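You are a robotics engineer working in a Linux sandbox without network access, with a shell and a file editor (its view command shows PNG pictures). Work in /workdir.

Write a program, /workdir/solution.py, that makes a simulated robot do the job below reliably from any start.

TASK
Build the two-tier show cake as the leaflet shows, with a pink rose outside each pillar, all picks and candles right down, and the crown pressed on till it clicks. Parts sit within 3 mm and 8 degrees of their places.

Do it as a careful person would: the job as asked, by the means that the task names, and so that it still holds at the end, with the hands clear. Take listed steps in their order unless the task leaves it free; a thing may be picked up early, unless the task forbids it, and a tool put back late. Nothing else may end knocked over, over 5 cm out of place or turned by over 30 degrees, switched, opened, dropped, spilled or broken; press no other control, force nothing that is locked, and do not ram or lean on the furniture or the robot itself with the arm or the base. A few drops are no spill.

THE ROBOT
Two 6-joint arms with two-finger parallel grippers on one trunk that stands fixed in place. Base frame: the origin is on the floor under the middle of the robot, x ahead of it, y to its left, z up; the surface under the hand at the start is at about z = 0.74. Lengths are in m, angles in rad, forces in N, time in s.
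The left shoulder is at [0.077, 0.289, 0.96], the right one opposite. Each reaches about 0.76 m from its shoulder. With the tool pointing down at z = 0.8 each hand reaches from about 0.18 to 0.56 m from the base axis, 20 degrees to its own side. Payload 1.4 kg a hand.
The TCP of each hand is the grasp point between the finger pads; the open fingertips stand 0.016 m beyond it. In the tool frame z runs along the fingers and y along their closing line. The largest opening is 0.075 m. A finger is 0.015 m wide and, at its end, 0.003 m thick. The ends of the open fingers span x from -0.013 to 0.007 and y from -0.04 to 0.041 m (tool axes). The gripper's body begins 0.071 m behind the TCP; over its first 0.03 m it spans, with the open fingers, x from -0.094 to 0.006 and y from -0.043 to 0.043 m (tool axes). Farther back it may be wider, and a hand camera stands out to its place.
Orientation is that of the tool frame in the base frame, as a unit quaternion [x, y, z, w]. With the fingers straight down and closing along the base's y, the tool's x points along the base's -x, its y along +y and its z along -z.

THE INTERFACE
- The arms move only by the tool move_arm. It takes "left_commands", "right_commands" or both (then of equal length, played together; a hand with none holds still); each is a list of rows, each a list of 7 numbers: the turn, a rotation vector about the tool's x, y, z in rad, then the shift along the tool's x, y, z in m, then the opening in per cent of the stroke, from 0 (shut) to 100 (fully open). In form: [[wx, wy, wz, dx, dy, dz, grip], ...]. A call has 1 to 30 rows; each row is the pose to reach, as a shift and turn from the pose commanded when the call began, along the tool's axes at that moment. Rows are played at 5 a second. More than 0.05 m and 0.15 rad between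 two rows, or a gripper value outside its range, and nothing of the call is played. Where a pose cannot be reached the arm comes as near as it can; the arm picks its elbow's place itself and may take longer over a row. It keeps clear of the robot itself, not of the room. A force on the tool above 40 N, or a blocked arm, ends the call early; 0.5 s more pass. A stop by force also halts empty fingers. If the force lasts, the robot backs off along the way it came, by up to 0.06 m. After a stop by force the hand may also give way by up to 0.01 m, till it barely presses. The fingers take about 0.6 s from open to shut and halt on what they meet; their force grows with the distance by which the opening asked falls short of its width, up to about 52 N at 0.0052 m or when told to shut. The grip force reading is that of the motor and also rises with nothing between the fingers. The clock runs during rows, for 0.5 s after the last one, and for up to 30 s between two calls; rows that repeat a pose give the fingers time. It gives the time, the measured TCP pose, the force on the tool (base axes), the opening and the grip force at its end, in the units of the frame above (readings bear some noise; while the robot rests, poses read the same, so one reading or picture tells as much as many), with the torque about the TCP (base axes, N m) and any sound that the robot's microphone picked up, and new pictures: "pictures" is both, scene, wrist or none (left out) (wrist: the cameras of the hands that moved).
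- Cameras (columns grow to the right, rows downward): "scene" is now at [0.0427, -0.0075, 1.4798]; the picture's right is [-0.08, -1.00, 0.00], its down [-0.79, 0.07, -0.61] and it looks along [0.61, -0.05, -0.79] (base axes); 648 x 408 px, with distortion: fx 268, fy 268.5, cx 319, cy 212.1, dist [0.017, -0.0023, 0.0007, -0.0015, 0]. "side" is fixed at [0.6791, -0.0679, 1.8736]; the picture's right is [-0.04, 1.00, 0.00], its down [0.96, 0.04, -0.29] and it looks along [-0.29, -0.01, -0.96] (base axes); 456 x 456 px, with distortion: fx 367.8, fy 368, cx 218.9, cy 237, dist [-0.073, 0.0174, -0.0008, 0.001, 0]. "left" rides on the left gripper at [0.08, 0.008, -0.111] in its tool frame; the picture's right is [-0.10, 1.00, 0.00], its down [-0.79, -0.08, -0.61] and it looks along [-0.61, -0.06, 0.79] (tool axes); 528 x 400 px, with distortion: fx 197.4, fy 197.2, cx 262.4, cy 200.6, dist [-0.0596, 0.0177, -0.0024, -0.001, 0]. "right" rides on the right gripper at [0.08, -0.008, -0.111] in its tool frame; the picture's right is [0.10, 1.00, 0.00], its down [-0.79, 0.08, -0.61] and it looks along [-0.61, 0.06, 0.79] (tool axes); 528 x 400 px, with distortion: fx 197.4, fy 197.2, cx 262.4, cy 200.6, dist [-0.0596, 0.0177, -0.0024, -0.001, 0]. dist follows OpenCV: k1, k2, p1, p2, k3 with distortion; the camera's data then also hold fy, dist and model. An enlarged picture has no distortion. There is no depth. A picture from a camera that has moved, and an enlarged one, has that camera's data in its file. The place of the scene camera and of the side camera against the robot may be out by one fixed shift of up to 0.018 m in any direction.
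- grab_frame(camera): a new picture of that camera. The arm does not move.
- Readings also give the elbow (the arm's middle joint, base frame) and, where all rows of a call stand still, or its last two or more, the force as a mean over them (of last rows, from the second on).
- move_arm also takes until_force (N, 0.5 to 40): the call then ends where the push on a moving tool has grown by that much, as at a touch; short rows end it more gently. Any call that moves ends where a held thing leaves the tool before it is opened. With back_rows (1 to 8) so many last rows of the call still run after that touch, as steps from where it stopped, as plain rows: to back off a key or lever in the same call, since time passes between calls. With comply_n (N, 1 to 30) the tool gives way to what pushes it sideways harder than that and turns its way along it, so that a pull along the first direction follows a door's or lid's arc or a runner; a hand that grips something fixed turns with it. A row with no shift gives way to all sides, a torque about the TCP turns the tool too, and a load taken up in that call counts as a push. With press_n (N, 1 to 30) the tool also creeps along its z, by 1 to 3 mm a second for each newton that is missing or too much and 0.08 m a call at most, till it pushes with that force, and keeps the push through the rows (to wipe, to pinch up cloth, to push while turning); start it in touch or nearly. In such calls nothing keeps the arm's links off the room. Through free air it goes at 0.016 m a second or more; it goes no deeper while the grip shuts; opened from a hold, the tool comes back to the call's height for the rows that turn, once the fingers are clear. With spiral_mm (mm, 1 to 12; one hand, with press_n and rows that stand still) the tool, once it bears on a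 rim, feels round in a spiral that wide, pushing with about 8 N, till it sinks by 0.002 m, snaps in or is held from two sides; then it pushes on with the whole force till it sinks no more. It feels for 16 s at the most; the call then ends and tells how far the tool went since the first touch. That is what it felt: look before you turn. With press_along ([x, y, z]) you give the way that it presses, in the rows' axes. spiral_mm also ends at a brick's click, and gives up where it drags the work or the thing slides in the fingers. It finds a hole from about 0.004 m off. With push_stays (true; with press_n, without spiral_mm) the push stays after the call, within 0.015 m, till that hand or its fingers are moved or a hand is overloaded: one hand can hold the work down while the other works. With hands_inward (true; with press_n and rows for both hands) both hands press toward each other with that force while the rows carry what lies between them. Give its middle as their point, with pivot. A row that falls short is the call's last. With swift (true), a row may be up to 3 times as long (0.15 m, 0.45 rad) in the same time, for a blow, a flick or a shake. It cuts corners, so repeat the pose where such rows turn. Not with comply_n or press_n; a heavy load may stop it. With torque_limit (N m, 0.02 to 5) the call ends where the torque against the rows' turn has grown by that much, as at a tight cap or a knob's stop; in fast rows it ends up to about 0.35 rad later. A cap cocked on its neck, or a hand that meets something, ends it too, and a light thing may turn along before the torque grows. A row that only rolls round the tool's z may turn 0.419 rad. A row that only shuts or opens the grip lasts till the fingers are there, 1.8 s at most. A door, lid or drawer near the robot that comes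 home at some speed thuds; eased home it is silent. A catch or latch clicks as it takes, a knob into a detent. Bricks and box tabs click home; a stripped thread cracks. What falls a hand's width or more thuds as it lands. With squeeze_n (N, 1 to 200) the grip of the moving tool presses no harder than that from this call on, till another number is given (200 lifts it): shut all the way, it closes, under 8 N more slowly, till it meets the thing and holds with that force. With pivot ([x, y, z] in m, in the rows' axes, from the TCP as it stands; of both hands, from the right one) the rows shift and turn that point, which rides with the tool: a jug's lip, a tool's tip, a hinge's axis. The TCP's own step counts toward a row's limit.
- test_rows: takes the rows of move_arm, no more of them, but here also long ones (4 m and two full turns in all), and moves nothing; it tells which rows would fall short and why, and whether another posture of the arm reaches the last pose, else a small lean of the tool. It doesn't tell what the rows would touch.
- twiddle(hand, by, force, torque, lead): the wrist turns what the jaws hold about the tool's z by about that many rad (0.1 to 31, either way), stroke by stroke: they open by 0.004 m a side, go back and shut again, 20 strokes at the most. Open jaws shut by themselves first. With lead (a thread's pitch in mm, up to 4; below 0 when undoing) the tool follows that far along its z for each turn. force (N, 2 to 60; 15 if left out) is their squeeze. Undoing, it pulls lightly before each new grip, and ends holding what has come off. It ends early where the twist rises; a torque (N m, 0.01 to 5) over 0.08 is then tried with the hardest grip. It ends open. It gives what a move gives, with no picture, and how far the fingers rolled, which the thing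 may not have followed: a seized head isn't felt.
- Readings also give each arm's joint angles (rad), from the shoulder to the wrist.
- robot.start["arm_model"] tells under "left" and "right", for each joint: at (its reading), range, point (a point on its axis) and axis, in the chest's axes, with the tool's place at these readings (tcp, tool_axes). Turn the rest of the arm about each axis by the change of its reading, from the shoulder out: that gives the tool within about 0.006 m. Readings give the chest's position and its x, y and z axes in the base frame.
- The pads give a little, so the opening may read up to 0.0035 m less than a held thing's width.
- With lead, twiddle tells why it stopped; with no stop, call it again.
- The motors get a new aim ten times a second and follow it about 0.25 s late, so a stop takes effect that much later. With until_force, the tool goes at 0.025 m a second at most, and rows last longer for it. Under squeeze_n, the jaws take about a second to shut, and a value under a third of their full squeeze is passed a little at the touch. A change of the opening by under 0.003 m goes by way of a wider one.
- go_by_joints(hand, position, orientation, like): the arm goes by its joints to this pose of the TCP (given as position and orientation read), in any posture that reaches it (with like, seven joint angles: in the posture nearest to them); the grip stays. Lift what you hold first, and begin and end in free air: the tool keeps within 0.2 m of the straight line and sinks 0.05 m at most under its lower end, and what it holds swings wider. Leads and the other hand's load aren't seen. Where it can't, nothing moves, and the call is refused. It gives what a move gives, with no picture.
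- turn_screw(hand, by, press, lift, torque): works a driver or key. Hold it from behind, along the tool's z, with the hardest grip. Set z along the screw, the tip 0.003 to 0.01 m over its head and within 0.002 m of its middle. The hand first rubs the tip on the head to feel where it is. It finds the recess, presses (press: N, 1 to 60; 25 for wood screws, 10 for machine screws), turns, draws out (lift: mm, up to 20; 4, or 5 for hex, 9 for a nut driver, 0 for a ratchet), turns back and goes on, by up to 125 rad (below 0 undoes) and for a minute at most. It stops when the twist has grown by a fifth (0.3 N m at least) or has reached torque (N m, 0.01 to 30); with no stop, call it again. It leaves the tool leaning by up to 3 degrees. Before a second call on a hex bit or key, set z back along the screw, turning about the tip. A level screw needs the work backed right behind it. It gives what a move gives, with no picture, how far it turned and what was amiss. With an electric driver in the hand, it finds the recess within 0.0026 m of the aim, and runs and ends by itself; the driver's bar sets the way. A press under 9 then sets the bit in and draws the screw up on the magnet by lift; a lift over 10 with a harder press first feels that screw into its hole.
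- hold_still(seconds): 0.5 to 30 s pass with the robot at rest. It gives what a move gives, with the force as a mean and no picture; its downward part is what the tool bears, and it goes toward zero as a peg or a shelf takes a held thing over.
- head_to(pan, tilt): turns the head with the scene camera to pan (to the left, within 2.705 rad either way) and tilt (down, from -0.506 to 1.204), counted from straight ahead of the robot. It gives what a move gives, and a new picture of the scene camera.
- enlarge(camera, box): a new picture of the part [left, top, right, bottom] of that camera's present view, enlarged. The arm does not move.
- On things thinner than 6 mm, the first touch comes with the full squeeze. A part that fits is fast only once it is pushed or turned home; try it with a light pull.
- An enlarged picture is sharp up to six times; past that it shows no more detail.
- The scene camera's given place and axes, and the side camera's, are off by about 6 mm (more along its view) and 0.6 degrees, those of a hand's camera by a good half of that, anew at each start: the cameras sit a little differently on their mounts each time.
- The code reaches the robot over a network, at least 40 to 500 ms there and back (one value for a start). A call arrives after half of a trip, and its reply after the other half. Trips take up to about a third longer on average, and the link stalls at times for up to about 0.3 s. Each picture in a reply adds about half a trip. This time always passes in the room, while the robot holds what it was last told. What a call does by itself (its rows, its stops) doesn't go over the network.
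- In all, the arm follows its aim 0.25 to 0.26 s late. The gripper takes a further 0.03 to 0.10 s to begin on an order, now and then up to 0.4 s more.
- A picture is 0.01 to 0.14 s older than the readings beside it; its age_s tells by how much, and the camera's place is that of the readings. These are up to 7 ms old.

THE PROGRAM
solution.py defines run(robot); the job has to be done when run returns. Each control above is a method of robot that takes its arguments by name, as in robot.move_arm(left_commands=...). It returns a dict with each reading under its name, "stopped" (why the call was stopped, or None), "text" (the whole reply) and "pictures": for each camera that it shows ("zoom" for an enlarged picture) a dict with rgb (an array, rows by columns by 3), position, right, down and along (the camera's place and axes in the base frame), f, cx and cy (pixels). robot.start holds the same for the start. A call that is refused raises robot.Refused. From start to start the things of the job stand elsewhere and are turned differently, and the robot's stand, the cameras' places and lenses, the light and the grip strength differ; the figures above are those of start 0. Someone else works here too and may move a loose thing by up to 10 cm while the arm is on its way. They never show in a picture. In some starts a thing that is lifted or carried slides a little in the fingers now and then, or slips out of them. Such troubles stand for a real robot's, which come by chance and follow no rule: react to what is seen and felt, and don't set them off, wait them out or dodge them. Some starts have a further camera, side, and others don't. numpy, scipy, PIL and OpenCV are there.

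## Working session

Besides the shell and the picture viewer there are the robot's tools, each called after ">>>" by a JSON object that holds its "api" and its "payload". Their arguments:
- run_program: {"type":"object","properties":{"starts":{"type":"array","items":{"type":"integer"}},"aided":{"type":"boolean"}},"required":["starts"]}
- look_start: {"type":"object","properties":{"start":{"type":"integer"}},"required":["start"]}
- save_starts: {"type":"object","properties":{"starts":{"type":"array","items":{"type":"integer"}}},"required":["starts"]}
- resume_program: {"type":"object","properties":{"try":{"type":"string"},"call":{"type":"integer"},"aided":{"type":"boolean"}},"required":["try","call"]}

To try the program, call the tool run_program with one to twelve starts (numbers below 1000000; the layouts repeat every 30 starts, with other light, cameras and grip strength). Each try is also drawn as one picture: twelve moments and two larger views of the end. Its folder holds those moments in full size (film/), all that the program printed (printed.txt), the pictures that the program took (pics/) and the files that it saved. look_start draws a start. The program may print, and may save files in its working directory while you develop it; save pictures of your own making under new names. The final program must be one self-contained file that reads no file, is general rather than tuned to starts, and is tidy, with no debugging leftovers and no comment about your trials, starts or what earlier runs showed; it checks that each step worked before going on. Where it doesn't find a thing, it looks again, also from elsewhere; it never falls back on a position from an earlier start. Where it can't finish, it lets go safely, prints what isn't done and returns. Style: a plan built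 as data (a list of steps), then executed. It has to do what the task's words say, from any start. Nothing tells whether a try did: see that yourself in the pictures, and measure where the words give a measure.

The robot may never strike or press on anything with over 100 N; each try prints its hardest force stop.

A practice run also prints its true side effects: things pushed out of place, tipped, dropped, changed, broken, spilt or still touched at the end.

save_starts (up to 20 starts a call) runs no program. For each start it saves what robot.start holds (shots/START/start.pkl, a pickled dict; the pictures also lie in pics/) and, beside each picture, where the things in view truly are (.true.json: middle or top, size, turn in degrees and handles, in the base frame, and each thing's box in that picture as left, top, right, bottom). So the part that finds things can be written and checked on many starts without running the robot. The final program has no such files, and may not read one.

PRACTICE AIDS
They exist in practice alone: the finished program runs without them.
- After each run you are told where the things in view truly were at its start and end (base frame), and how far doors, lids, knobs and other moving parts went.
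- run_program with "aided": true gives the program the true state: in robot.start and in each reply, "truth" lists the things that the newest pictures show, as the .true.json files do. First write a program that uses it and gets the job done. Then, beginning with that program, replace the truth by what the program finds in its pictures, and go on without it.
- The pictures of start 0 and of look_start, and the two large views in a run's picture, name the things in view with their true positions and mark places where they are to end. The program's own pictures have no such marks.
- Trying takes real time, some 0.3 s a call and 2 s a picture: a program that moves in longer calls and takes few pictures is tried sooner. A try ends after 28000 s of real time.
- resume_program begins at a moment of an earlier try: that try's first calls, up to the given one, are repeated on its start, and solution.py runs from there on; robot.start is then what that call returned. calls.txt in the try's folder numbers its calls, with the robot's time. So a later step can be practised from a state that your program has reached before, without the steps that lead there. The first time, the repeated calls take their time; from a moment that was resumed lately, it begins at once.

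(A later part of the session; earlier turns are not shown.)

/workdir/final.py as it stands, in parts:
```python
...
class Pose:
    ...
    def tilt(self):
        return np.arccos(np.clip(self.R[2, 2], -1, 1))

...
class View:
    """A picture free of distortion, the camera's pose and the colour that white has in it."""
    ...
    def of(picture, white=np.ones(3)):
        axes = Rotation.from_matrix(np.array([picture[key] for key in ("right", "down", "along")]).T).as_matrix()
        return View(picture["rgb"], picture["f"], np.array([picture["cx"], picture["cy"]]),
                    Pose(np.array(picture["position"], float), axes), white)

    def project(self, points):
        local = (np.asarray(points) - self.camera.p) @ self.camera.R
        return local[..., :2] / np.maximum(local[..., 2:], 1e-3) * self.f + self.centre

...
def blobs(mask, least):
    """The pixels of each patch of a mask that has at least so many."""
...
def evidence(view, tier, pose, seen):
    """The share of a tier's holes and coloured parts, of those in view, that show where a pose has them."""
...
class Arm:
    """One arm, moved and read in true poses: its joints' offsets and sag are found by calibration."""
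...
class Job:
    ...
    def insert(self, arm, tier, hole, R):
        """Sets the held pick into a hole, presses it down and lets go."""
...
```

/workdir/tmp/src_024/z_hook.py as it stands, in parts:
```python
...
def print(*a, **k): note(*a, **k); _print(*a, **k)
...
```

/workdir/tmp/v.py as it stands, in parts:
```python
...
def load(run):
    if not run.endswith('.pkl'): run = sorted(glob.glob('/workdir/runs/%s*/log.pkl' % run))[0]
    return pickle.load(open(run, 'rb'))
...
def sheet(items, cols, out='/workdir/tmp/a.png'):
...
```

```bash
cd /workdir && cat src/z_hook.py; grep -n "def find_fingertips" -A28 src/c_arm.py; ls tmp | head -100; ls runs | wc -l; ls runs/*/log.pkl | wc -l; du -sh runs; df -h . | tail -1; nproc
```

```text
# ======== development hook (not part of the final program)
import pickle as _pk, traceback as _tb, sys as _sys, time as _time, base64 as _b64, zlib as _z
np.set_printoptions(precision=4, suppress=True, linewidth=200)
_DBG = open('dbg.txt', 'w', buffering=1); _print = print
def note(*a, **k): _print(*a, file=_DBG, **k)
def print(*a, **k): note(*a, **k); _print(*a, **k)
def trace(job):
    e = _sys.exc_info()[1]; print('   @', job.robot.n, type(e).__name__, [(f.name, f.lineno) for f in _tb.extract_tb(e.__traceback__)[2:]][-3:])
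    job.robot.enlarge(camera='scene', box=[100, 40, 548, 368])
    for a in job.arms.values(): a.look(box=[0, 0, 528, 400])
_LOG = []; _STATE = None; _STEP = [0]; _SKIP = ()
class _Robot:
    def __init__(s, r): s.r = r; s.start = r.start; s.Refused = r.Refused; s.now = 0; s.n = 0; s.truth = None; s.last = r.start
    def __getattr__(s, k):
        f = getattr(s.r, k)
        def g(**kw):
            r = f(**kw); s.n += 1; s.now = r.get('time', s.now) or s.now; s.truth = r.get('truth', s.truth)
            extra = [l for l in r['text'].split('\n') if not l.startswith(('left_', 'right_', 'chest', 'head', 'time', 'left joints', 'right joints'))]
            if k in ('move_arm', 'hold_still', 'go_by_joints'):
                s.last = r
                _LOG.append(dict(tag='move', n=s.n, kw=kw, r={a: b for a, b in r.items() if a != 'pictures'}))
                if extra or r['stopped']: note('   !!', s.n, s.now, r['stopped'], extra)
            if k == 'test_rows' and 'fall short' in r['text']: note('   test', r['text'][:110].replace('\n', ' '))
            if k == 'enlarge' and kw['camera'] == 'scene':
                _LOG.append(dict(tag='scene', n=s.n, view=_pack(View.of(r['pictures']['zoom'])), truth=r.get('truth')))
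            return r
        return g
def _pack(v): return dict(png=cv2.imencode('.jpg', v.rgb, [cv2.IMWRITE_JPEG_QUALITY, 95, cv2.IMWRITE_JPEG_SAMPLING_FACTOR, cv2.IMWRITE_JPEG_SAMPLING_FACTOR_444])[1], f=v.f, c=v.centre, p=v.camera.p, R=v.camera.R, white=v.white)
_look = Arm.look
def _look2(s, *a, **k):
    v = _look(s, *a, **k); f = _sys._getframe(1)
    while f.f_code.co_name in ('measure',): f = f.f_back
    _LOG.append(dict(tag=f.f_code.co_name, n=s.robot.n, hand=s.hand, view=_pack(v), tool=(s.tool.p, s.tool.R), q=s.q, aim=s.aim, width=s.width, truth=s.robot.truth, fits=[]))
    return v
Arm.look = _look2
_fit = Fit.__init__
def _fit2(s, view, part, guess, spread, low=-1.0):
    _fit(s, view, part, guess, spread, low)
    for e in _LOG[::-1]:
        if 'view' in e and np.array_equal(e['view']['c'], view.centre):
            e.setdefault('fits', []).append(dict(part=part.name, guess=(guess.p, guess.R), spread=spread, low=low, pose=(s.pose.p, s.pose.R), share=s.share)); e['view']['white'] = view.white; break
Fit.__init__ = _fit2
def _flat(o):
    if isinstance(o, Part): return ('@part', o.name)
    if isinstance(o, _Robot): return ('@robot',)
    if isinstance(o, View): o = replace(o, rgb=np.zeros(o.rgb.shape, np.uint8))
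    if isinstance(o, (Job, Arm, Tier, Chain, Pose, View)): return ('@obj', type(o).__name__, {k: _flat(v) for k, v in vars(o).items() if k != 'heard'})
    if isinstance(o, dict): return ('@dict', [(_flat(k), _flat(v)) for k, v in o.items()])
    if isinstance(o, list): return [_flat(v) for v in o]
    return o
def _unflat(o, r):
    if isinstance(o, list): return [_unflat(v, r) for v in o]
    if not (isinstance(o, tuple) and o and isinstance(o[0], str)): return o
    if o[0] == '@part': return {p.name: p for p in globals().values() if isinstance(p, Part)}[o[1]]
    if o[0] == '@robot': return r
    if o[0] == '@dict': return {_unflat(k, r): _unflat(v, r) for k, v in o[1]}
    x = object.__new__(globals()[o[1]]); x.__dict__.update({k: _unflat(v, r) for k, v in o[2].items()})
    return x
def log(tag, **k): _LOG.append(dict(tag=tag, **k))
def checkpoint(job):
    _LOG.append(dict(tag='state', n=job.robot.n, step=_STEP[0], state=_z.compress(_pk.dumps(_flat(job)))))
_run = run
def run(robot):
    global PLAN, Job
    r = _Robot(robot); t0 = _time.process_time()
    def wrapped(k, f):
        def g(job, *a):
            _STEP[0] = k; checkpoint(job); note('==', PLAN0[k][0], r.n, r.now); return f(job, *a)
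        return g
    PLAN0 = list(PLAN); first = 0
    if _STATE:
        first, r.n, blob = _STATE
        job = _unflat(_pk.loads(_z.decompress(_b64.b64decode(blob))), r)
        Job.__init__ = lambda s, robot: s.__dict__.update(job.__dict__)
    PLAN = [(n, wrapped(k, f), a) for k, (n, f, a) in enumerate(PLAN0) if k >= first and n not in _SKIP]
    try: _run(r)
    except Exception as e:
        print('CRASH', r.n, r.now, repr(e), [(f.name, f.lineno) for f in _tb.extract_tb(e.__traceback__)[2:]])
        try: r.grab_frame(camera='left'); r.grab_frame(camera='right'); r.grab_frame(camera='scene')
        except Exception: pass
    finally:
        _pk.dump(_LOG, open('log.pkl', 'wb')); print('cpu', round(_time.process_time() - t0), 'calls', r.n, 't', r.now)

221:    def find_fingertips(self):
222-        """Finds where the camera sits against the open fingers, seen over something white."""
223-        tips = np.array([FINGERTIP * [1, side, 1] + [0, side * self.width / 2, 0] for side in (-1, 1)])
224-        view = self.look(self.tool @ tips, pad=22)
225-        grey = cv2.GaussianBlur(view.rgb.astype(np.float32).mean(2), (0, 0), 0.7)
226-        scale, found = view.scale(self.tool @ tips[0]), []
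227-        for pixels in blobs(grey < np.percentile(grey, [2, 60]).mean(), least=1000):
228-            top = pixels[:, 1].min()
229-            if top > 0 and pixels[:, 1].max() == len(grey) - 1:
230-                found.append([pixels[pixels[:, 1] < top + 0.0012 * scale, 0].mean(), top - 0.5])
231-        if len(found) != 2:
232-            return False
233-        found.sort()
234-        fit = least_squares(lambda shift: (replace(view, camera=self.eye + shift).project(tips) - found).ravel(),
235-                            np.zeros(3))
236-        if np.linalg.norm(fit.x) > 0.015 or np.abs(fit.fun).max() > 0.001 * scale:
237-            return False
238-        self.lens_shift = self.lens_shift + fit.x
239-        return True
240-
241-    def calibrate(self, sightings, guess, leeway):
242-        """Fits the flaws to sightings (joint angles, a level tier's pose in the camera's frame) of one tier.
243-
244-        Returns the tier's pose, near guess by about leeway, and each sighting's misfit in units of what is usual.
245-        """
246-        spread = np.r_[FLAW_SPREAD, [0.005] * 3, leeway, leeway, 8 * leeway, [0.002] * len(sightings)]
247-        usual = np.r_[FLAWS, np.zeros(len(spread) - len(FLAWS))]
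248-        sways = [self.chain.sway(q) for q, _ in sightings]
249-        front = Pose(TRUEST * [1, self.side, 1], facing(0, 0))
a.png
b.png
c.py
cal.pkl
cal1.py
cal2.py
cal3.py
cal4.py
cal5.py
cal6.py
cal7.pkl
cal7.py
cal8.py
cal9.py
dev.py
far.py
fit.py
fit2.py
fitter.py
flaws.pkl
g.sh
geo.py
j.pkl
j.py
j2.py
j3.py
j4.py
k.py
kin.py
last.py
mont.py
o1.txt
o2.txt
p1.py
p2.py
p3.py
p4.py
p5.py
p6.py
p7.py
plan2.py
pnp.py
prof.py
rect.py
rect2.py
s1.py
s2.py
s3.py
s4.py
scenes0.png
scenes1.png
scenes2.png
show.py
sides.png
skip.py
src_024
st.py
state.py
sub.py
t1.py
t2.py
tab.py
tt.py
v.py
x1.py
x2.py
x3.py
x4.py
139
101
8.2G	runs
/dev/vda        252G   11G   72G  13% /
2
```

```bash
cd /workdir && cat > tmp/tips.py <<'EOF'
import sys, glob, numpy as np, cv2, json, pickle
sys.path.insert(0,'/workdir')
from PIL import Image
import final as F
from dataclasses import replace
from scipy.optimize import least_squares
np.set_printoptions(precision=4, suppress=True, linewidth=200)
def pic(p):
    j=json.load(open(p.replace('.png','.json'))); j['rgb']=np.array(Image.open(p).convert('RGB')); return j
class R: pass
def analyse(arm, view, width):
    tips = np.array([F.FINGERTIP * [1, side, 1] + [0, side * width / 2, 0] for side in (-1, 1)])
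    view=replace(view,camera=arm.mount)
    grey = cv2.GaussianBlur(view.rgb.astype(np.float32).mean(2), (0, 0), 0.7)
    scale, found = view.scale(tips[0]), []
    for pixels in F.blobs(grey < np.percentile(grey, [2, 60]).mean(), least=1000):
        top = pixels[:, 1].min()
        if top > 0 and pixels[:, 1].max() == len(grey) - 1:
            found.append([pixels[pixels[:, 1] < top + 0.0012 * scale, 0].mean(), top - 0.5])
    found.sort()
    if len(found)!=2: return found, None, None
    fit = least_squares(lambda shift: (replace(view, camera=arm.mount + shift).project(tips) - found).ravel(), np.zeros(3))
    return found, fit.x*1000, fit.fun/scale*1000
if __name__=='__main__':
    r=R(); r.start=pickle.load(open('shots/117/start.pkl','rb'))
    for hand,ns in (('left',['015']),('right',['059','064','069'])):
        arm=F.Arm(r,hand)
        print(hand, arm.mount.p, arm.width)
        for n in ns:
            print(n, *analyse(arm, F.View.of(pic('keep/038_start117/pics/%s_zoom.png'%n)), 0.075))
EOF
python tmp/tips.py; ls runs/037_start96/pics | wc -l; for d in runs/*; do [ -d $d/pics ] && echo -n "$(basename $d):$(ls $d/pics | wc -l) "; done
```

```text
left [ 0.0812  0.0079 -0.1099] 0.0749
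015 [[np.float64(85.52702702702703), np.float64(219.5)], [np.float64(443.0125), np.float64(191.5)]] [ 2.2382  0.3871 -2.8741] [ 0.0263  0.3049 -0.0255 -0.2958]
right [ 0.0813 -0.0084 -0.1113] 0.0748
059 [[np.float64(45.82022471910113), np.float64(169.5)], [np.float64(453.6666666666667), np.float64(205.5)]] [-9.3663  3.589  11.5785] [-0.0118  0.1385  0.0122 -0.1435]
064 [[np.float64(46.36904761904762), np.float64(169.5)], [np.float64(456.92045454545456), np.float64(205.5)]] [-9.3642  3.5533 11.5185] [-0.0097  0.114   0.01   -0.1181]
069 [[np.float64(456.7848101265823), np.float64(207.5)]] None None
514
009_start0:46 010_start0:96 011_start0:18 011_start13:18 012_start0:8 012_start13:8 013_start0:90 014_start0:78 015_start0:290 016_start0:130 016_start13:130 017_start0:202 017_start1:238 017_start13:280 018_start13:26 019_start0:220 019_start1:288 019_start13:206 020_start13:64 021_start0:356 021_start1:374 021_start13:406 022_start2:54 022_start3:14 022_start4:454 022_start5:152 022_start6:468 022_start8:14 023_start10:442 023_start11:450 023_start12:176 023_start14:176 023_start15:474 023_start16:232 023_start17:220 023_start2:146 023_start3:174 023_start5:212 023_start8:454 023_start9:174 024_start10:614 024_start16:624 024_start17:252 024_start2:580 024_start5:254 024_start7:250 025_start16:68 026_start16:192 027_start17:612 027_start2:538 027_start5:506 027_start7:546 028_start17:86 029_start48:528 029_start49:554 029_start50:530 029_start51:528 029_start52:512 029_start53:504 029_start54:522 029_start55:520 029_start56:524 029_start57:508 029_start58:522 029_start59:518 030_start18:632 030_start23:360 030_start29:360 031_start23:186 031_start29:588 032_start3:16 033_start60:510 033_start61:520 033_start62:560 033_start63:630 033_start64:534 033_start65:500 033_start66:536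 033_start67:558 033_start68:558 033_start69:522 033_start70:546 033_start71:534 034_start72:530 034_start73:524 034_start74:542 034_start75:532 034_start76:528 034_start77:552 034_start78:582 034_start79:510 034_start80:550 034_start81:520 034_start82:542 034_start83:528 035_start78:496 036_start84:564 036_start85:542 036_start86:532 036_start87:558 036_start88:578 036_start89:514 036_start90:498 036_start91:530 036_start92:572 036_start93:544 036_start94:538 036_start95:536 037_start100:516 037_start101:522 037_start102:530 037_start103:534 037_start104:506 037_start105:514 037_start106:546 037_start107:510 037_start96:514 037_start97:550 037_start98:504 037_start99:518 038_start108:550 038_start109:552 038_start110:530 038_start111:516 038_start112:554 038_start113:496 038_start114:548 038_start115:508 038_start116:532 038_start117:1064 038_start118:516 038_start119:534 
```

```bash
cd /workdir && cat > tmp/audit.py <<'EOF'
import sys, glob, pickle, zlib, numpy as np, collections
sys.path.insert(0,'/workdir')
np.set_printoptions(precision=2, suppress=True, linewidth=200)
sh=collections.defaultdict(list); shifts=[]
for f in sorted(glob.glob('runs/0[23]*/log.pkl')):
    n=int(f.split('/')[1][:3])
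    if n not in (29,33,34,35,36): continue
    L=pickle.load(open(f,'rb'))
    st=[e for e in L if e['tag']=='state']
    job=pickle.loads(zlib.decompress(st[-1]['state']))[2]
    for k,a in job['arms'][1]:
        shifts.append((f.split('/')[1],k,a[2]['lens_shift'],a[2]['lens_turn'],job['head_shift'],a[2]['flaws']))
    for e in L:
        if e.get('fits'):
            by=collections.defaultdict(list)
            for x in e['fits']: by[x['part']].append(x['share'])
            for p,v in by.items(): sh[(e['tag'],p)].append((max(v),f.split('/')[1],e['n']))
S=np.array([s[2] for s in shifts])*1000
al=np.array([-0.61,0,0.79]); dn=np.array([-0.79,0,-0.61])
A=np.c_[S@al,S@dn,S[:,1]]
print('n',len(A),'along,down,side mean',A.mean(0),'std',A.std(0),'max',np.abs(A).max(0))
print('norm top',np.sort(np.linalg.norm(S,axis=1))[-8:])
H=np.array([s[4] for s in shifts])*1000; print('head',H.mean(0),H.std(0),np.abs(H).max(0))
for k in sorted(sh):
    v=sorted(sh[k]); a=np.array([x[0] for x in v])
    print('%-14s %-12s n=%4d  p1 %.2f p10 %.2f p50 %.2f  low:'%(*k,len(a),*np.percentile(a,[1,10,50])), ' '.join('%.2f(%s,%d)'%(x[0],x[1].split('start')[1],x[2]) for x in v[:4]))
EOF
python tmp/audit.py; grep -n "note(" src/d_job.py | head -40; grep -h "misfit\|calib" runs/036_start84/dbg.txt | head
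```

```text
n 74 along,down,side mean [3.13 0.29 0.14] std [4.65 2.07 2.07] max [14.29  5.56  4.68]
norm top [10.44 10.92 10.98 11.01 12.12 12.12 12.17 14.61]
head [ 5.84 -1.1   0.  ] [8.59 6.36 0.  ] [25.6  18.23  0.  ]
check_top      crown        n=  25  p1 0.63 p10 0.64 p50 0.67  low: 0.63(66,726) 0.64(93,707) 0.64(85,734) 0.64(95,728)
check_top      post         n=  25  p1 0.37 p10 0.39 p50 0.42  low: 0.37(94,706) 0.39(60,668) 0.39(62,725) 0.39(88,764)
find_floor     crown        n=  38  p1 0.54 p10 0.55 p50 0.58  low: 0.54(51,458) 0.54(62,489) 0.55(92,501) 0.55(49,464)
find_pegs      plate        n=  37  p1 0.74 p10 0.76 p50 0.77  low: 0.74(67,466) 0.75(64,471) 0.75(63,580) 0.75(78,440)
find_pillars   pillar       n=  37  p1 0.69 p10 0.70 p50 0.72  low: 0.68(67,471) 0.69(84,515) 0.70(62,469) 0.70(54,437)
grasp          candle       n= 770  p1 0.60 p10 0.83 p50 0.87  low: 0.53(66,519) 0.56(88,518) 0.57(61,485) 0.58(62,494)
grasp          crown        n= 121  p1 0.58 p10 0.63 p50 0.67  low: 0.16(92,695) 0.58(67,723) 0.59(67,721) 0.60(68,712)
grasp          pillar       n= 392  p1 0.75 p10 0.79 p50 0.85  low: 0.72(71,128) 0.73(93,91) 0.75(68,97) 0.75(69,101)
grasp          pink rose    n= 392  p1 0.76 p10 0.83 p50 0.89  low: 0.67(63,304) 0.68(63,300) 0.69(63,302) 0.69(63,298)
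grasp          post         n= 118  p1 0.66 p10 0.69 p50 0.79  low: 0.65(62,453) 0.66(51,410) 0.66(92,463) 0.66(58,407)
grasp          yellow rose  n= 782  p1 0.58 p10 0.73 p50 0.91  low: 0.54(49,271) 0.56(66,291) 0.56(66,324) 0.56(88,315)
in_hand        candle       n= 675  p1 0.52 p10 0.55 p50 0.60  low: 0.48(48,597) 0.48(89,610) 0.50(89,608) 0.51(84,647)
in_hand        crown        n= 100  p1 0.46 p10 0.48 p50 0.52  low: 0.46(71,695) 0.46(89,666) 0.46(71,697) 0.46(48,653)
in_hand        pillar       n= 339  p1 0.47 p10 0.50 p50 0.56  low: 0.44(68,167) 0.46(59,81) 0.46(57,81) 0.46(59,89)
in_hand        pink rose    n= 432  p1 0.60 p10 0.64 p50 0.70  low: 0.58(94,192) 0.58(86,267) 0.58(90,188) 0.59(94,190)
in_hand        post         n= 100  p1 0.56 p10 0.59 p50 0.67  low: 0.53(94,697) 0.56(94,699) 0.57(56,641) 0.57(65,667)
in_hand        yellow rose  n= 772  p1 0.59 p10 0.65 p50 0.73  low: 0.55(68,293) 0.55(68,291) 0.58(64,280) 0.58(95,293)
is_down        candle       n= 444  p1 0.63 p10 0.66 p50 0.74  low: 0.59(84,560) 0.60(57,474) 0.62(91,573) 0.62(59,476)
is_down        pillar       n= 222  p1 0.54 p10 0.61 p50 0.71  low: 0.46(56,132) 0.53(66,147) 0.54(78,113) 0.55(87,135)
is_down        pink rose    n= 222  p1 0.68 p10 0.70 p50 0.83  low: 0.68(89,257) 0.68(48,248) 0.68(53,231) 0.68(87,253)
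is_down        yellow rose  n= 444  p1 0.55 p10 0.65 p50 0.76  low: 0.48(67,333) 0.50(58,290) 0.51(49,296) 0.53(95,327)
look_down      candle       n=  37  p1 0.85 p10 0.86 p50 0.88  low: 0.85(85,497) 0.85(52,445) 0.85(62,487) 0.85(61,478)
look_down      crown        n=  38  p1 0.45 p10 0.47 p50 0.53  low: 0.45(84,533) 0.45(49,462) 0.47(56,454) 0.47(67,491)
look_down      pillar       n=  54  p1 0.72 p10 0.74 p50 0.78  low: 0.71(70,86) 0.73(64,86) 0.73(48,64) 0.73(84,86)
look_down      pink rose    n=  38  p1 0.92 p10 0.92 p50 0.94  low: 0.92(87,84) 0.92(86,84) 0.92(57,62) 0.92(58,62)
look_down      yellow rose  n=  38  p1 0.85 p10 0.89 p50 0.91  low: 0.85(90,84) 0.86(89,84) 0.88(84,84) 0.89(78,84)
scene          candle       n=  37  p1 0.89 p10 0.90 p50 0.91  low: 0.89(61,476) 0.89(63,601) 0.89(69,482) 0.90(60,468)
scene          crown        n=  38  p1 0.52 p10 0.54 p50 0.56  low: 0.52(67,489) 0.52(88,509) 0.52(68,530) 0.53(71,511)
scene          pillar       n=  39  p1 0.51 p10 0.72 p50 0.75  low: 0.48(63,269) 0.56(63,287) 0.67(49,61) 0.72(92,82)
scene          pink rose    n=  38  p1 0.61 p10 0.72 p50 0.83  low: 0.59(49,61) 0.65(70,82) 0.67(90,82) 0.70(51,60)
scene          yellow rose  n=  38  p1 0.78 p10 0.80 p50 0.85  low: 0.77(70,82) 0.78(52,60) 0.80(49,61) 0.80(94,82)
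set_crown      post         n=  37  p1 0.65 p10 0.69 p50 0.72  low: 0.64(67,733) 0.65(49,685) 0.68(95,714) 0.69(56,637)
136:                note("found", tier.name, pose.p, pose.yaw, tier.pose and (apart(pose.p, tier.pose.p), wrap(pose.yaw - tier.pose.yaw)))
177:        note(arm.hand, "calibrated", len(sightings), tips, sightings and misfit.round(1), np.degrees(arm.flaws[:6]).round(1), (arm.flaws[6:]*1e3).round(1), pose.p, pose.yaw)
199:            note("joined", self.lower.pose.p, self.lower.pose.yaw, shift, turn, _.max().round(1), np.degrees(arm.flaws[:6]).round(1), (arm.flaws[10:]*1e3).round(1))
216:            note("   stock", part.name, [round(fit.share, 2) for fit in fits]) if part is CROWN else 0
235:        note("stock by head", {p.name: len(self.stock[p]) for p in wanted})
239:            note("stock", {p.name: len(self.stock[p]) for p in wanted})
253:        note("   floors", np.round(shares, 2))
260:        note("   tier", seen, len(tier.empty), ((pose.p - tier.pose.p) * 1e3).round(1), round(evidence(view, tier, pose, seen), 2), pose.p[2].round(4))
308:                note("   plan", arm.hand, round(_, 1), np.degrees([np.pi - tool.tilt, wrap(bearing(tool) - arm.azimuth(feet[number]))]).round())
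323:        note("   above", round(fit.share, 2), fit.pose.p, ((fit.pose.p - foot) * 1e3).round(1))
334:            note("   at", round(fit.share, 2), ((fit.pose.p - foot) @ fit.pose.R * 1e3).round(1), "z", round(fit.pose.p[2] * 1e3, 1), "err", (error * 1e3).round(1))
340:        note("   width", arm.width)
365:            note("   put", round(_, 1), np.degrees(wrap(bearing(tool) - arm.azimuth(seat))).round(), "elbow", round(arm.elbow(tool + UP * (part.pick + HOVER)), 2))
394:        note("put back", ((arm.tool.p - tool.p) * 1e3).round(1))
405:        note("   held", round(fit.share, 2), "moved", ((guess.inverse() @ fit.pose).p * 1e3).round(1), np.degrees(unspin((guess.inverse() @ fit.pose).R)[:2]).round(1), end=" ")
410:                note("SLID", round(wide.share, 2), ((guess.inverse() @ wide.pose).p * 1e3).round(1), np.degrees(unspin((guess.inverse() @ wide.pose).R)[:2]).round(1), end=" ")
426:            note("tilt", np.degrees(fit.pose.tilt).round(1), "err", (error @ fit.pose.R * 1e3).round(1))
474:            note("   depth", round(depth() * 1e3, 1), ((arm.tool @ foot - mouth) @ (arm.tool @ arm.held).R * 1e3).round(1)[:2], end="")
477:                note(" then", round(depth() * 1e3, 1), end="")
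480:                note(" full", round(depth() * 1e3, 1), "off", ((arm.tool @ foot - mouth) @ (arm.tool @ arm.held).R * 1e3).round(1)[:2])
483:            note("   BLOCKED")
499:        note("   seated", arm.opening > 0, round(fit.share, 2), ((fit.pose.p - seat) @ fit.pose.R * 1e3).round(1), np.degrees(fit.pose.tilt).round(1))
508:                note("*" if hole in _ else "-", "M%.1f" % (1e3 * apart(pose @ tier.holes[hole], tier.pose @ tier.holes[hole])), end=" ")
516:        note("   room", round(clearance(hand, self.columns()) * 1e3, 1), "drop", round(drop * 1e3, 1))
537:            note(part.name, hole, "t", self.robot.now, self.robot.n)
577:        note("DRAW", shift, arm.hand)
600:        note("   tier in hand", seen, ((guess.inverse() @ pose).p * 1e3).round(1), np.degrees(unspin((guess.inverse() @ pose).R)).round(1), "z", pose.p[2].round(4), "tilt", np.degrees(pose.tilt).round(1))
628:        note("   post", post, "lean", np.degrees(lean), "yaw", np.degrees(yaw - arm.azimuth(post)))
648:        note("   pegs", round(fit.share, 2), ((fit.pose.p - plate.p) * 1e3).round(1), seen.round(2))
662:        note("   pillars", [round(fit.share, 2) for fit in fits], [((fit.pose.p - seat) @ axes * 1e3).round(1) for fit, seat in zip(fits, seats)])
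684:            note("   hover", (error.p * 1e3).round(1), np.degrees(unspin(error.R)).round(1))
691:        note("   down", (error.p * 1e3).round(1), np.degrees(unspin(error.R)).round(1))
699:        note("upper tier", "t", self.robot.now, self.robot.n)
714:        note("   lower", (pose.p - (lower.pose @ onto).p) * 1e3, wrap(pose.yaw - (lower.pose @ onto).yaw))
722:        note("   rests", (rests.p - pose.p) * 1e3)
737:                note("post", round(fit.share, 2), ((fit.pose.p - post) @ fit.pose.R * 1e3).round(1), end=" ")
743:        note("crown", "t", self.robot.now, self.robot.n)
749:        note("   post", round(fit.share, 2), ((fit.pose.p - tier.pose.p) @ fit.pose.R * 1e3).round(1))
776:        note("   top", round(fit.share, 2), ((post - tier.pose.p) * 1e3).round(1), ((fit.pose.p - post - rise) @ fit.pose.R * 1e3).round(1), np.degrees(fit.pose.tilt).round(1))
== calibrate the arms 6 9.2
left calibrated 11 True [0.4 0.4 0.6 0.6 0.9 1.4 1.  0.6 1.1 0.9 0.6] [ 0.1 -1.   0.2  2.2  0.4 -2.8] [ 1.1  2.   2.6  0.3  9.7 -8.  -1. ] [0.4726 0.0024 0.806 ] 2.1893269280434176
right calibrated 11 True [0.5 0.8 0.8 0.5 0.9 1.4 1.1 0.5 0.9 0.6 0.5] [ 0.8 -1.3  0.3 -1.1  2.9 -0.2] [ 1.1  2.   2.5  0.3 -2.5 -1.3  0.9] [0.4744 0.009  0.806 ] 2.191342320225754
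```

```bash
cd /workdir && cat > tmp/audit2.py <<'EOF'
import glob,re,sys,numpy as np
np.set_printoptions(precision=2, suppress=True, linewidth=200)
pat=sys.argv[1:] or ['029','033','034','035','036']
fs=[f for p in pat for f in sorted(glob.glob('runs/%s_*/dbg.txt'%p))]
print(len(fs))
num=lambda s:[float(x) for x in re.findall(r'-?\d+\.?\d*(?:e-?\d+)?',s)]
D={}
def add(k,v,f): D.setdefault(k,[]).append((v,f.split('start')[1].split('/')[0]))
for f in fs:
    for l in open(f):
        l=l.replace('np.float64','')
        if ' calibrated ' in l and 'Trouble' not in l:
            b=re.findall(r'\[(.*?)\]',l)
            add('sightings (>=8)',num(l)[0],f); add('misfit (<5)',max(num(b[0]) or [0]),f)
        elif l.startswith('found') and '(' in l: add('refound mm (<2)',1e3*num(l.split('(')[-1])[0],f)
        elif l.startswith('joined'): add('joined misfit',num(l.split(']')[2])[1],f)
        elif l.startswith('   tier ['):
            b=l.split(']'); add('evidence(.45/.2)',num(b[2])[0],f); add('tier shift',np.linalg.norm(num(b[1].split('[')[1])),f)
        elif l.startswith('   tier in hand'): add('tier in hand holes(>=4)',len(num(l.split(']')[0])),f); add('tier slide z',num(l.split(']')[1])[2],f)
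        elif l.startswith('   width'): add('width %d'%round(num(l)[0]*200),num(l)[0]*1e3,f)
        elif l.startswith('   pegs'):
            s=num(l.split('[')[2]); add('peg lead(>1)',abs(sum(s[0::2])-sum(s[1::2])),f)
        elif l.startswith('   down'):
            b=re.findall(r'\[(.*?)\]',l); p=num(b[0]); add('down z(<5)',p[2],f); add('down xy(<5)',np.hypot(*p[:2]),f); add('down tilt(<2.9)',np.hypot(*num(b[1])[:2]),f)
        elif l.startswith('   rests'): add('rests z(<5)',num(l)[2],f)
        elif l.startswith('   seated'):
            n=num(l); add('seated z %s'%('open(<3)' if 'True' in l else 'held(<7)'),n[3],f); add('seated tilt(<5.7)',n[4],f)
        elif l.startswith('   top'):
            b=re.findall(r'\[(.*?)\]',l); add('top err(<4)',np.linalg.norm(num(b[1])),f)
        elif l.startswith('   above'): add('above err',np.linalg.norm(num(l.split('[')[2])),f)
        elif l.startswith('   floors'): s=sorted(num(l)); add('floor lead',s[-1]-s[-2],f)
for k in sorted(D):
    v=sorted(D[k]); a=np.array([x[0] for x in v])
    print('%-24s n=%4d p1/50/99 %s low: %s | high: %s'%(k,len(a),np.percentile(a,[1,50,99]),' '.join('%.2f(%s)'%x for x in v[:3]),' '.join('%.2f(%s)'%x for x in v[-4:])))
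EOF
python tmp/audit2.py
```

```text
37
above err                n= 742 p1/50/99 [0.37 1.73 5.84] low: 0.30(52) 0.30(70) 0.32(84) | high: 6.78(87) 8.37(95) 8.43(49) 8.76(49)
down tilt(<2.9)          n=  37 p1/50/99 [0.1  0.45 1.41] low: 0.10(63) 0.10(95) 0.14(90) | high: 1.14(53) 1.21(58) 1.41(51) 1.41(92)
down xy(<5)              n=  37 p1/50/99 [0.14 0.78 1.91] low: 0.10(94) 0.22(78) 0.32(59) | high: 1.60(91) 1.70(52) 1.80(48) 1.97(66)
down z(<5)               n=  37 p1/50/99 [0.03 2.4  3.95] low: -0.40(69) 0.80(89) 0.90(64) | high: 3.50(50) 3.50(53) 3.50(68) 4.20(66)
evidence(.45/.2)         n=1434 p1/50/99 [0.5  0.89 1.  ] low: 0.25(53) 0.25(55) 0.25(66) | high: 1.00(95) 1.00(95) 1.00(95) 1.00(95)
floor lead               n=  38 p1/50/99 [0.21 0.28 0.35] low: 0.21(68) 0.21(62) 0.23(89) | high: 0.33(64) 0.33(52) 0.34(95) 0.35(65)
joined misfit            n=  74 p1/50/99 [0.6 1.2 1.7] low: 0.60(57) 0.60(94) 0.70(49) | high: 1.60(86) 1.60(92) 1.70(62) 1.70(66)
misfit (<5)              n=  76 p1/50/99 [0.6  1.2  3.35] low: 0.60(57) 0.60(94) 0.70(49) | high: 1.70(62) 1.70(66) 2.00(71) 7.40(69)
peg lead(>1)             n=  37 p1/50/99 [2.8  2.94 2.98] low: 2.80(69) 2.81(56) 2.87(57) | high: 2.98(58) 2.98(60) 2.98(70) 2.98(88)
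refound mm (<2)          n=  81 p1/50/99 [-8.08  0.02  0.73] low: -9.34(63) -7.77(92) -5.53(69) | high: 0.66(64) 0.71(68) 0.73(61) 0.74(85)
rests z(<5)              n=  37 p1/50/99 [-0.29  1.85  3.52] low: -0.71(69) 0.47(89) 0.56(84) | high: 3.26(88) 3.48(50) 3.50(90) 3.54(68)
seated tilt(<5.7)        n=1332 p1/50/99 [0.  0.3 1.4] low: 0.00(51) 0.00(51) 0.00(52) | high: 1.70(87) 1.80(55) 1.80(86) 2.00(63)
seated z held(<7)        n= 666 p1/50/99 [-6.51  0.6   2.3 ] low: -8.30(93) -8.00(48) -7.90(63) | high: 2.40(55) 2.40(84) 2.80(58) 3.40(87)
seated z open(<3)        n= 666 p1/50/99 [-0.5  0.5  1.9] low: -0.70(48) -0.70(57) -0.70(57) | high: 2.00(69) 2.00(78) 2.00(93) 2.20(84)
sightings (>=8)          n=  76 p1/50/99 [ 8.75 11.   11.  ] low: 2.00(69) 11.00(48) 11.00(48) | high: 11.00(94) 11.00(94) 11.00(95) 11.00(95)
tier in hand holes(>=4)  n= 371 p1/50/99 [5. 6. 6.] low: 4.00(59) 5.00(51) 5.00(51) | high: 6.00(95) 6.00(95) 6.00(95) 6.00(95)
tier shift               n=1434 p1/50/99 [0.   0.95 5.88] low: 0.00(48) 0.00(48) 0.00(49) | high: 6.60(78) 6.63(71) 6.93(71) 7.05(93)
tier slide z             n= 371 p1/50/99 [-0.7   0.    3.23] low: -2.60(64) -1.00(90) -0.70(63) | high: 3.30(88) 3.50(50) 3.50(68) 3.50(90)
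top err(<4)              n=  25 p1/50/99 [0.77 1.42 3.41] low: 0.73(93) 0.91(92) 0.97(67) | high: 2.24(71) 2.52(61) 3.40(70) 3.42(91)
width 2                  n= 222 p1/50/99 [10.2 10.6 11. ] low: 10.10(53) 10.10(68) 10.20(65) | high: 11.00(85) 11.00(85) 11.00(88) 11.00(95)
width 3                  n=  37 p1/50/99 [14.74 15.1  15.43] low: 14.70(56) 14.80(51) 14.80(58) | high: 15.20(93) 15.30(61) 15.30(91) 15.50(54)
width 4                  n= 111 p1/50/99 [20.41 20.8  21.4 ] low: 20.40(66) 20.40(92) 20.50(49) | high: 21.30(95) 21.40(62) 21.40(86) 21.60(68)
width 5                  n=  37 p1/50/99 [26.8  27.1  27.36] low: 26.80(86) 26.80(89) 26.90(61) | high: 27.20(94) 27.30(52) 27.30(95) 27.40(64)
width 6                  n= 334 p1/50/99 [28.  28.6 29. ] low: 27.70(60) 27.80(49) 27.90(65) | high: 29.00(84) 29.00(88) 29.00(92) 29.10(95)
```

```bash
cd /workdir && cat > tmp/tips2.py <<'EOF'
import sys, glob, numpy as np, cv2, json, pickle
sys.path.insert(0,'/workdir'); sys.path.insert(0,'/workdir/tmp')
from tips import pic, F
from v import sheet
from dataclasses import replace
rows=[]; crops=[]
for d in sorted(glob.glob('runs/0[23]*_start*')):
    if int(d.split('/')[1][:3]) not in (29,33,34,35,36,37,38): continue
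    k=0
    for p in sorted(glob.glob(d+'/pics/*_zoom.json'), key=lambda s:int(s.split('/')[-1].split('_')[0]))[:34]:
        j=json.load(open(p))
        if not (660<j['f']<760 and 255<j['cx']<275 and 270<j['cy']<295): continue
        view=F.View.of(pic(p.replace('.json','.png')))
        grey = cv2.GaussianBlur(view.rgb.astype(np.float32).mean(2), (0, 0), 0.7)
        scale=view.f/0.146; found=[]
        for pixels in F.blobs(grey < np.percentile(grey, [2, 60]).mean(), least=1000):
            top = pixels[:, 1].min()
            if top > 0 and pixels[:, 1].max() == len(grey) - 1:
                x=pixels[pixels[:, 1] < top + 0.0012 * scale, 0]
                found.append([x.mean(), top - 0.5, np.ptp(x)/scale*1e3])
        name=d.split('start')[1]+'/'+p.split('/')[-1][:3]
        rows.append((name,len(found)))
        for f in found:
            x,y=int(f[0]),int(f[1]); c=np.pad(view.rgb,((40,40),(40,40),(0,0)))[y+20:y+80,x+10:x+70]
            crops.append((f[2],name,len(found),c))
print(len(rows), 'not two:', [r for r in rows if r[1]!=2])
w=np.array([c[0] for c in crops if c[2]==2]); print(len(w), np.percentile(w,[0,1,10,50,90,99,100]).round(1))
crops.sort(key=lambda c:-c[0])
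sheet([('%.1f %s %d'%c[:3], cv2.resize(c[3],None,fx=2,fy=2)) for c in crops[:20]+crops[-10:]],10)
EOF
python tmp/tips2.py; grep -h "   top" runs/03[346]*/dbg.txt
```

```text
162 not two: [('49/013', 3), ('53/013', 3), ('66/015', 3), ('71/020', 1), ('73/015', 3), ('75/015', 3), ('79/015', 3), ('82/015', 3), ('96/015', 3), ('97/015', 3), ('109/015', 3), ('110/015', 3), ('117/069', 1)]
298 [ 3.1  3.1  3.4  3.6  3.8  4.2 18.2]
   top 0.68 [0.2 1.  0.1] [ 0.4 -0.1 -1.1] 0.1
   top 0.67 [0.5 0.6 0.7] [ 0.3 -0.  -2.5] 0.1
   top 0.66 [-1.7 -1.  -0.3] [ 1.4 -0.1  0.2] 0.3
   top 0.66 [ 1.  -0.1  0.1] [ 0.5 -0.  -1.6] 0.1
   top 0.66 [-0.6 -0.3 -0.6] [ 1.3  0.1 -0.5] 0.4
   top 0.67 [1.1 0.2 0.2] [ 0.5 -0.  -1.5] 0.2
   top 0.63 [0.2 0.4 0.1] [ 0.6 -0.3 -1.4] 0.2
   top 0.67 [0.7 0.9 0.2] [ 0.3 -0.2 -0.9] 0.2
   top 0.66 [-2.  -0.2 -0. ] [ 0.9  0.  -0.4] 0.1
   top 0.67 [-0.4  2.   0. ] [-0.2 -0.1 -1.2] 0.0
   top 0.69 [0.9 1.4 1.4] [-0.1 -0.  -3.4] 0.1
   top 0.68 [0.8 0.4 0.1] [ 0.4 -0.1 -2.2] 0.3
   top 0.66 [0.4 1.8 0. ] [-0.1 -0.1 -1.5] 0.3
   top 0.64 [-1.4 -1.2 -0.5] [1.2 0.1 0. ] 0.2
   top 0.69 [-1.2 -0.1 -0.2] [ 1.2  0.1 -0.5] 0.3
   top 0.67 [-0.2 -0.7  0.1] [ 1.4 -0.1 -1.4] 0.2
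   top 0.68 [-0.4 -0.3 -0. ] [ 1.1 -0.1 -0.5] 0.2
   top 0.68 [1.7 1.4 0.1] [-0.  -0.  -1.2] 0.3
   top 0.68 [-1.4 -0.2  0. ] [ 1.2  0.  -0.8] 0.3
   top 0.67 [1.8 1.5 1. ] [-0.3 -0.2 -3.4] 0.3
   top 0.68 [-3.6 -0.6 -0.2] [ 0.9  0.  -0.1] 0.2
   top 0.64 [ 0.5  0.6 -0.2] [ 0.6 -0.1 -0.4] 0.1
   top 0.65 [-1.   0.2 -0.6] [ 1.3  0.1 -0.6] 0.4
   top 0.64 [ 0.5 -1.  -0. ] [ 1.1 -0.1 -0.8] 0.1
```

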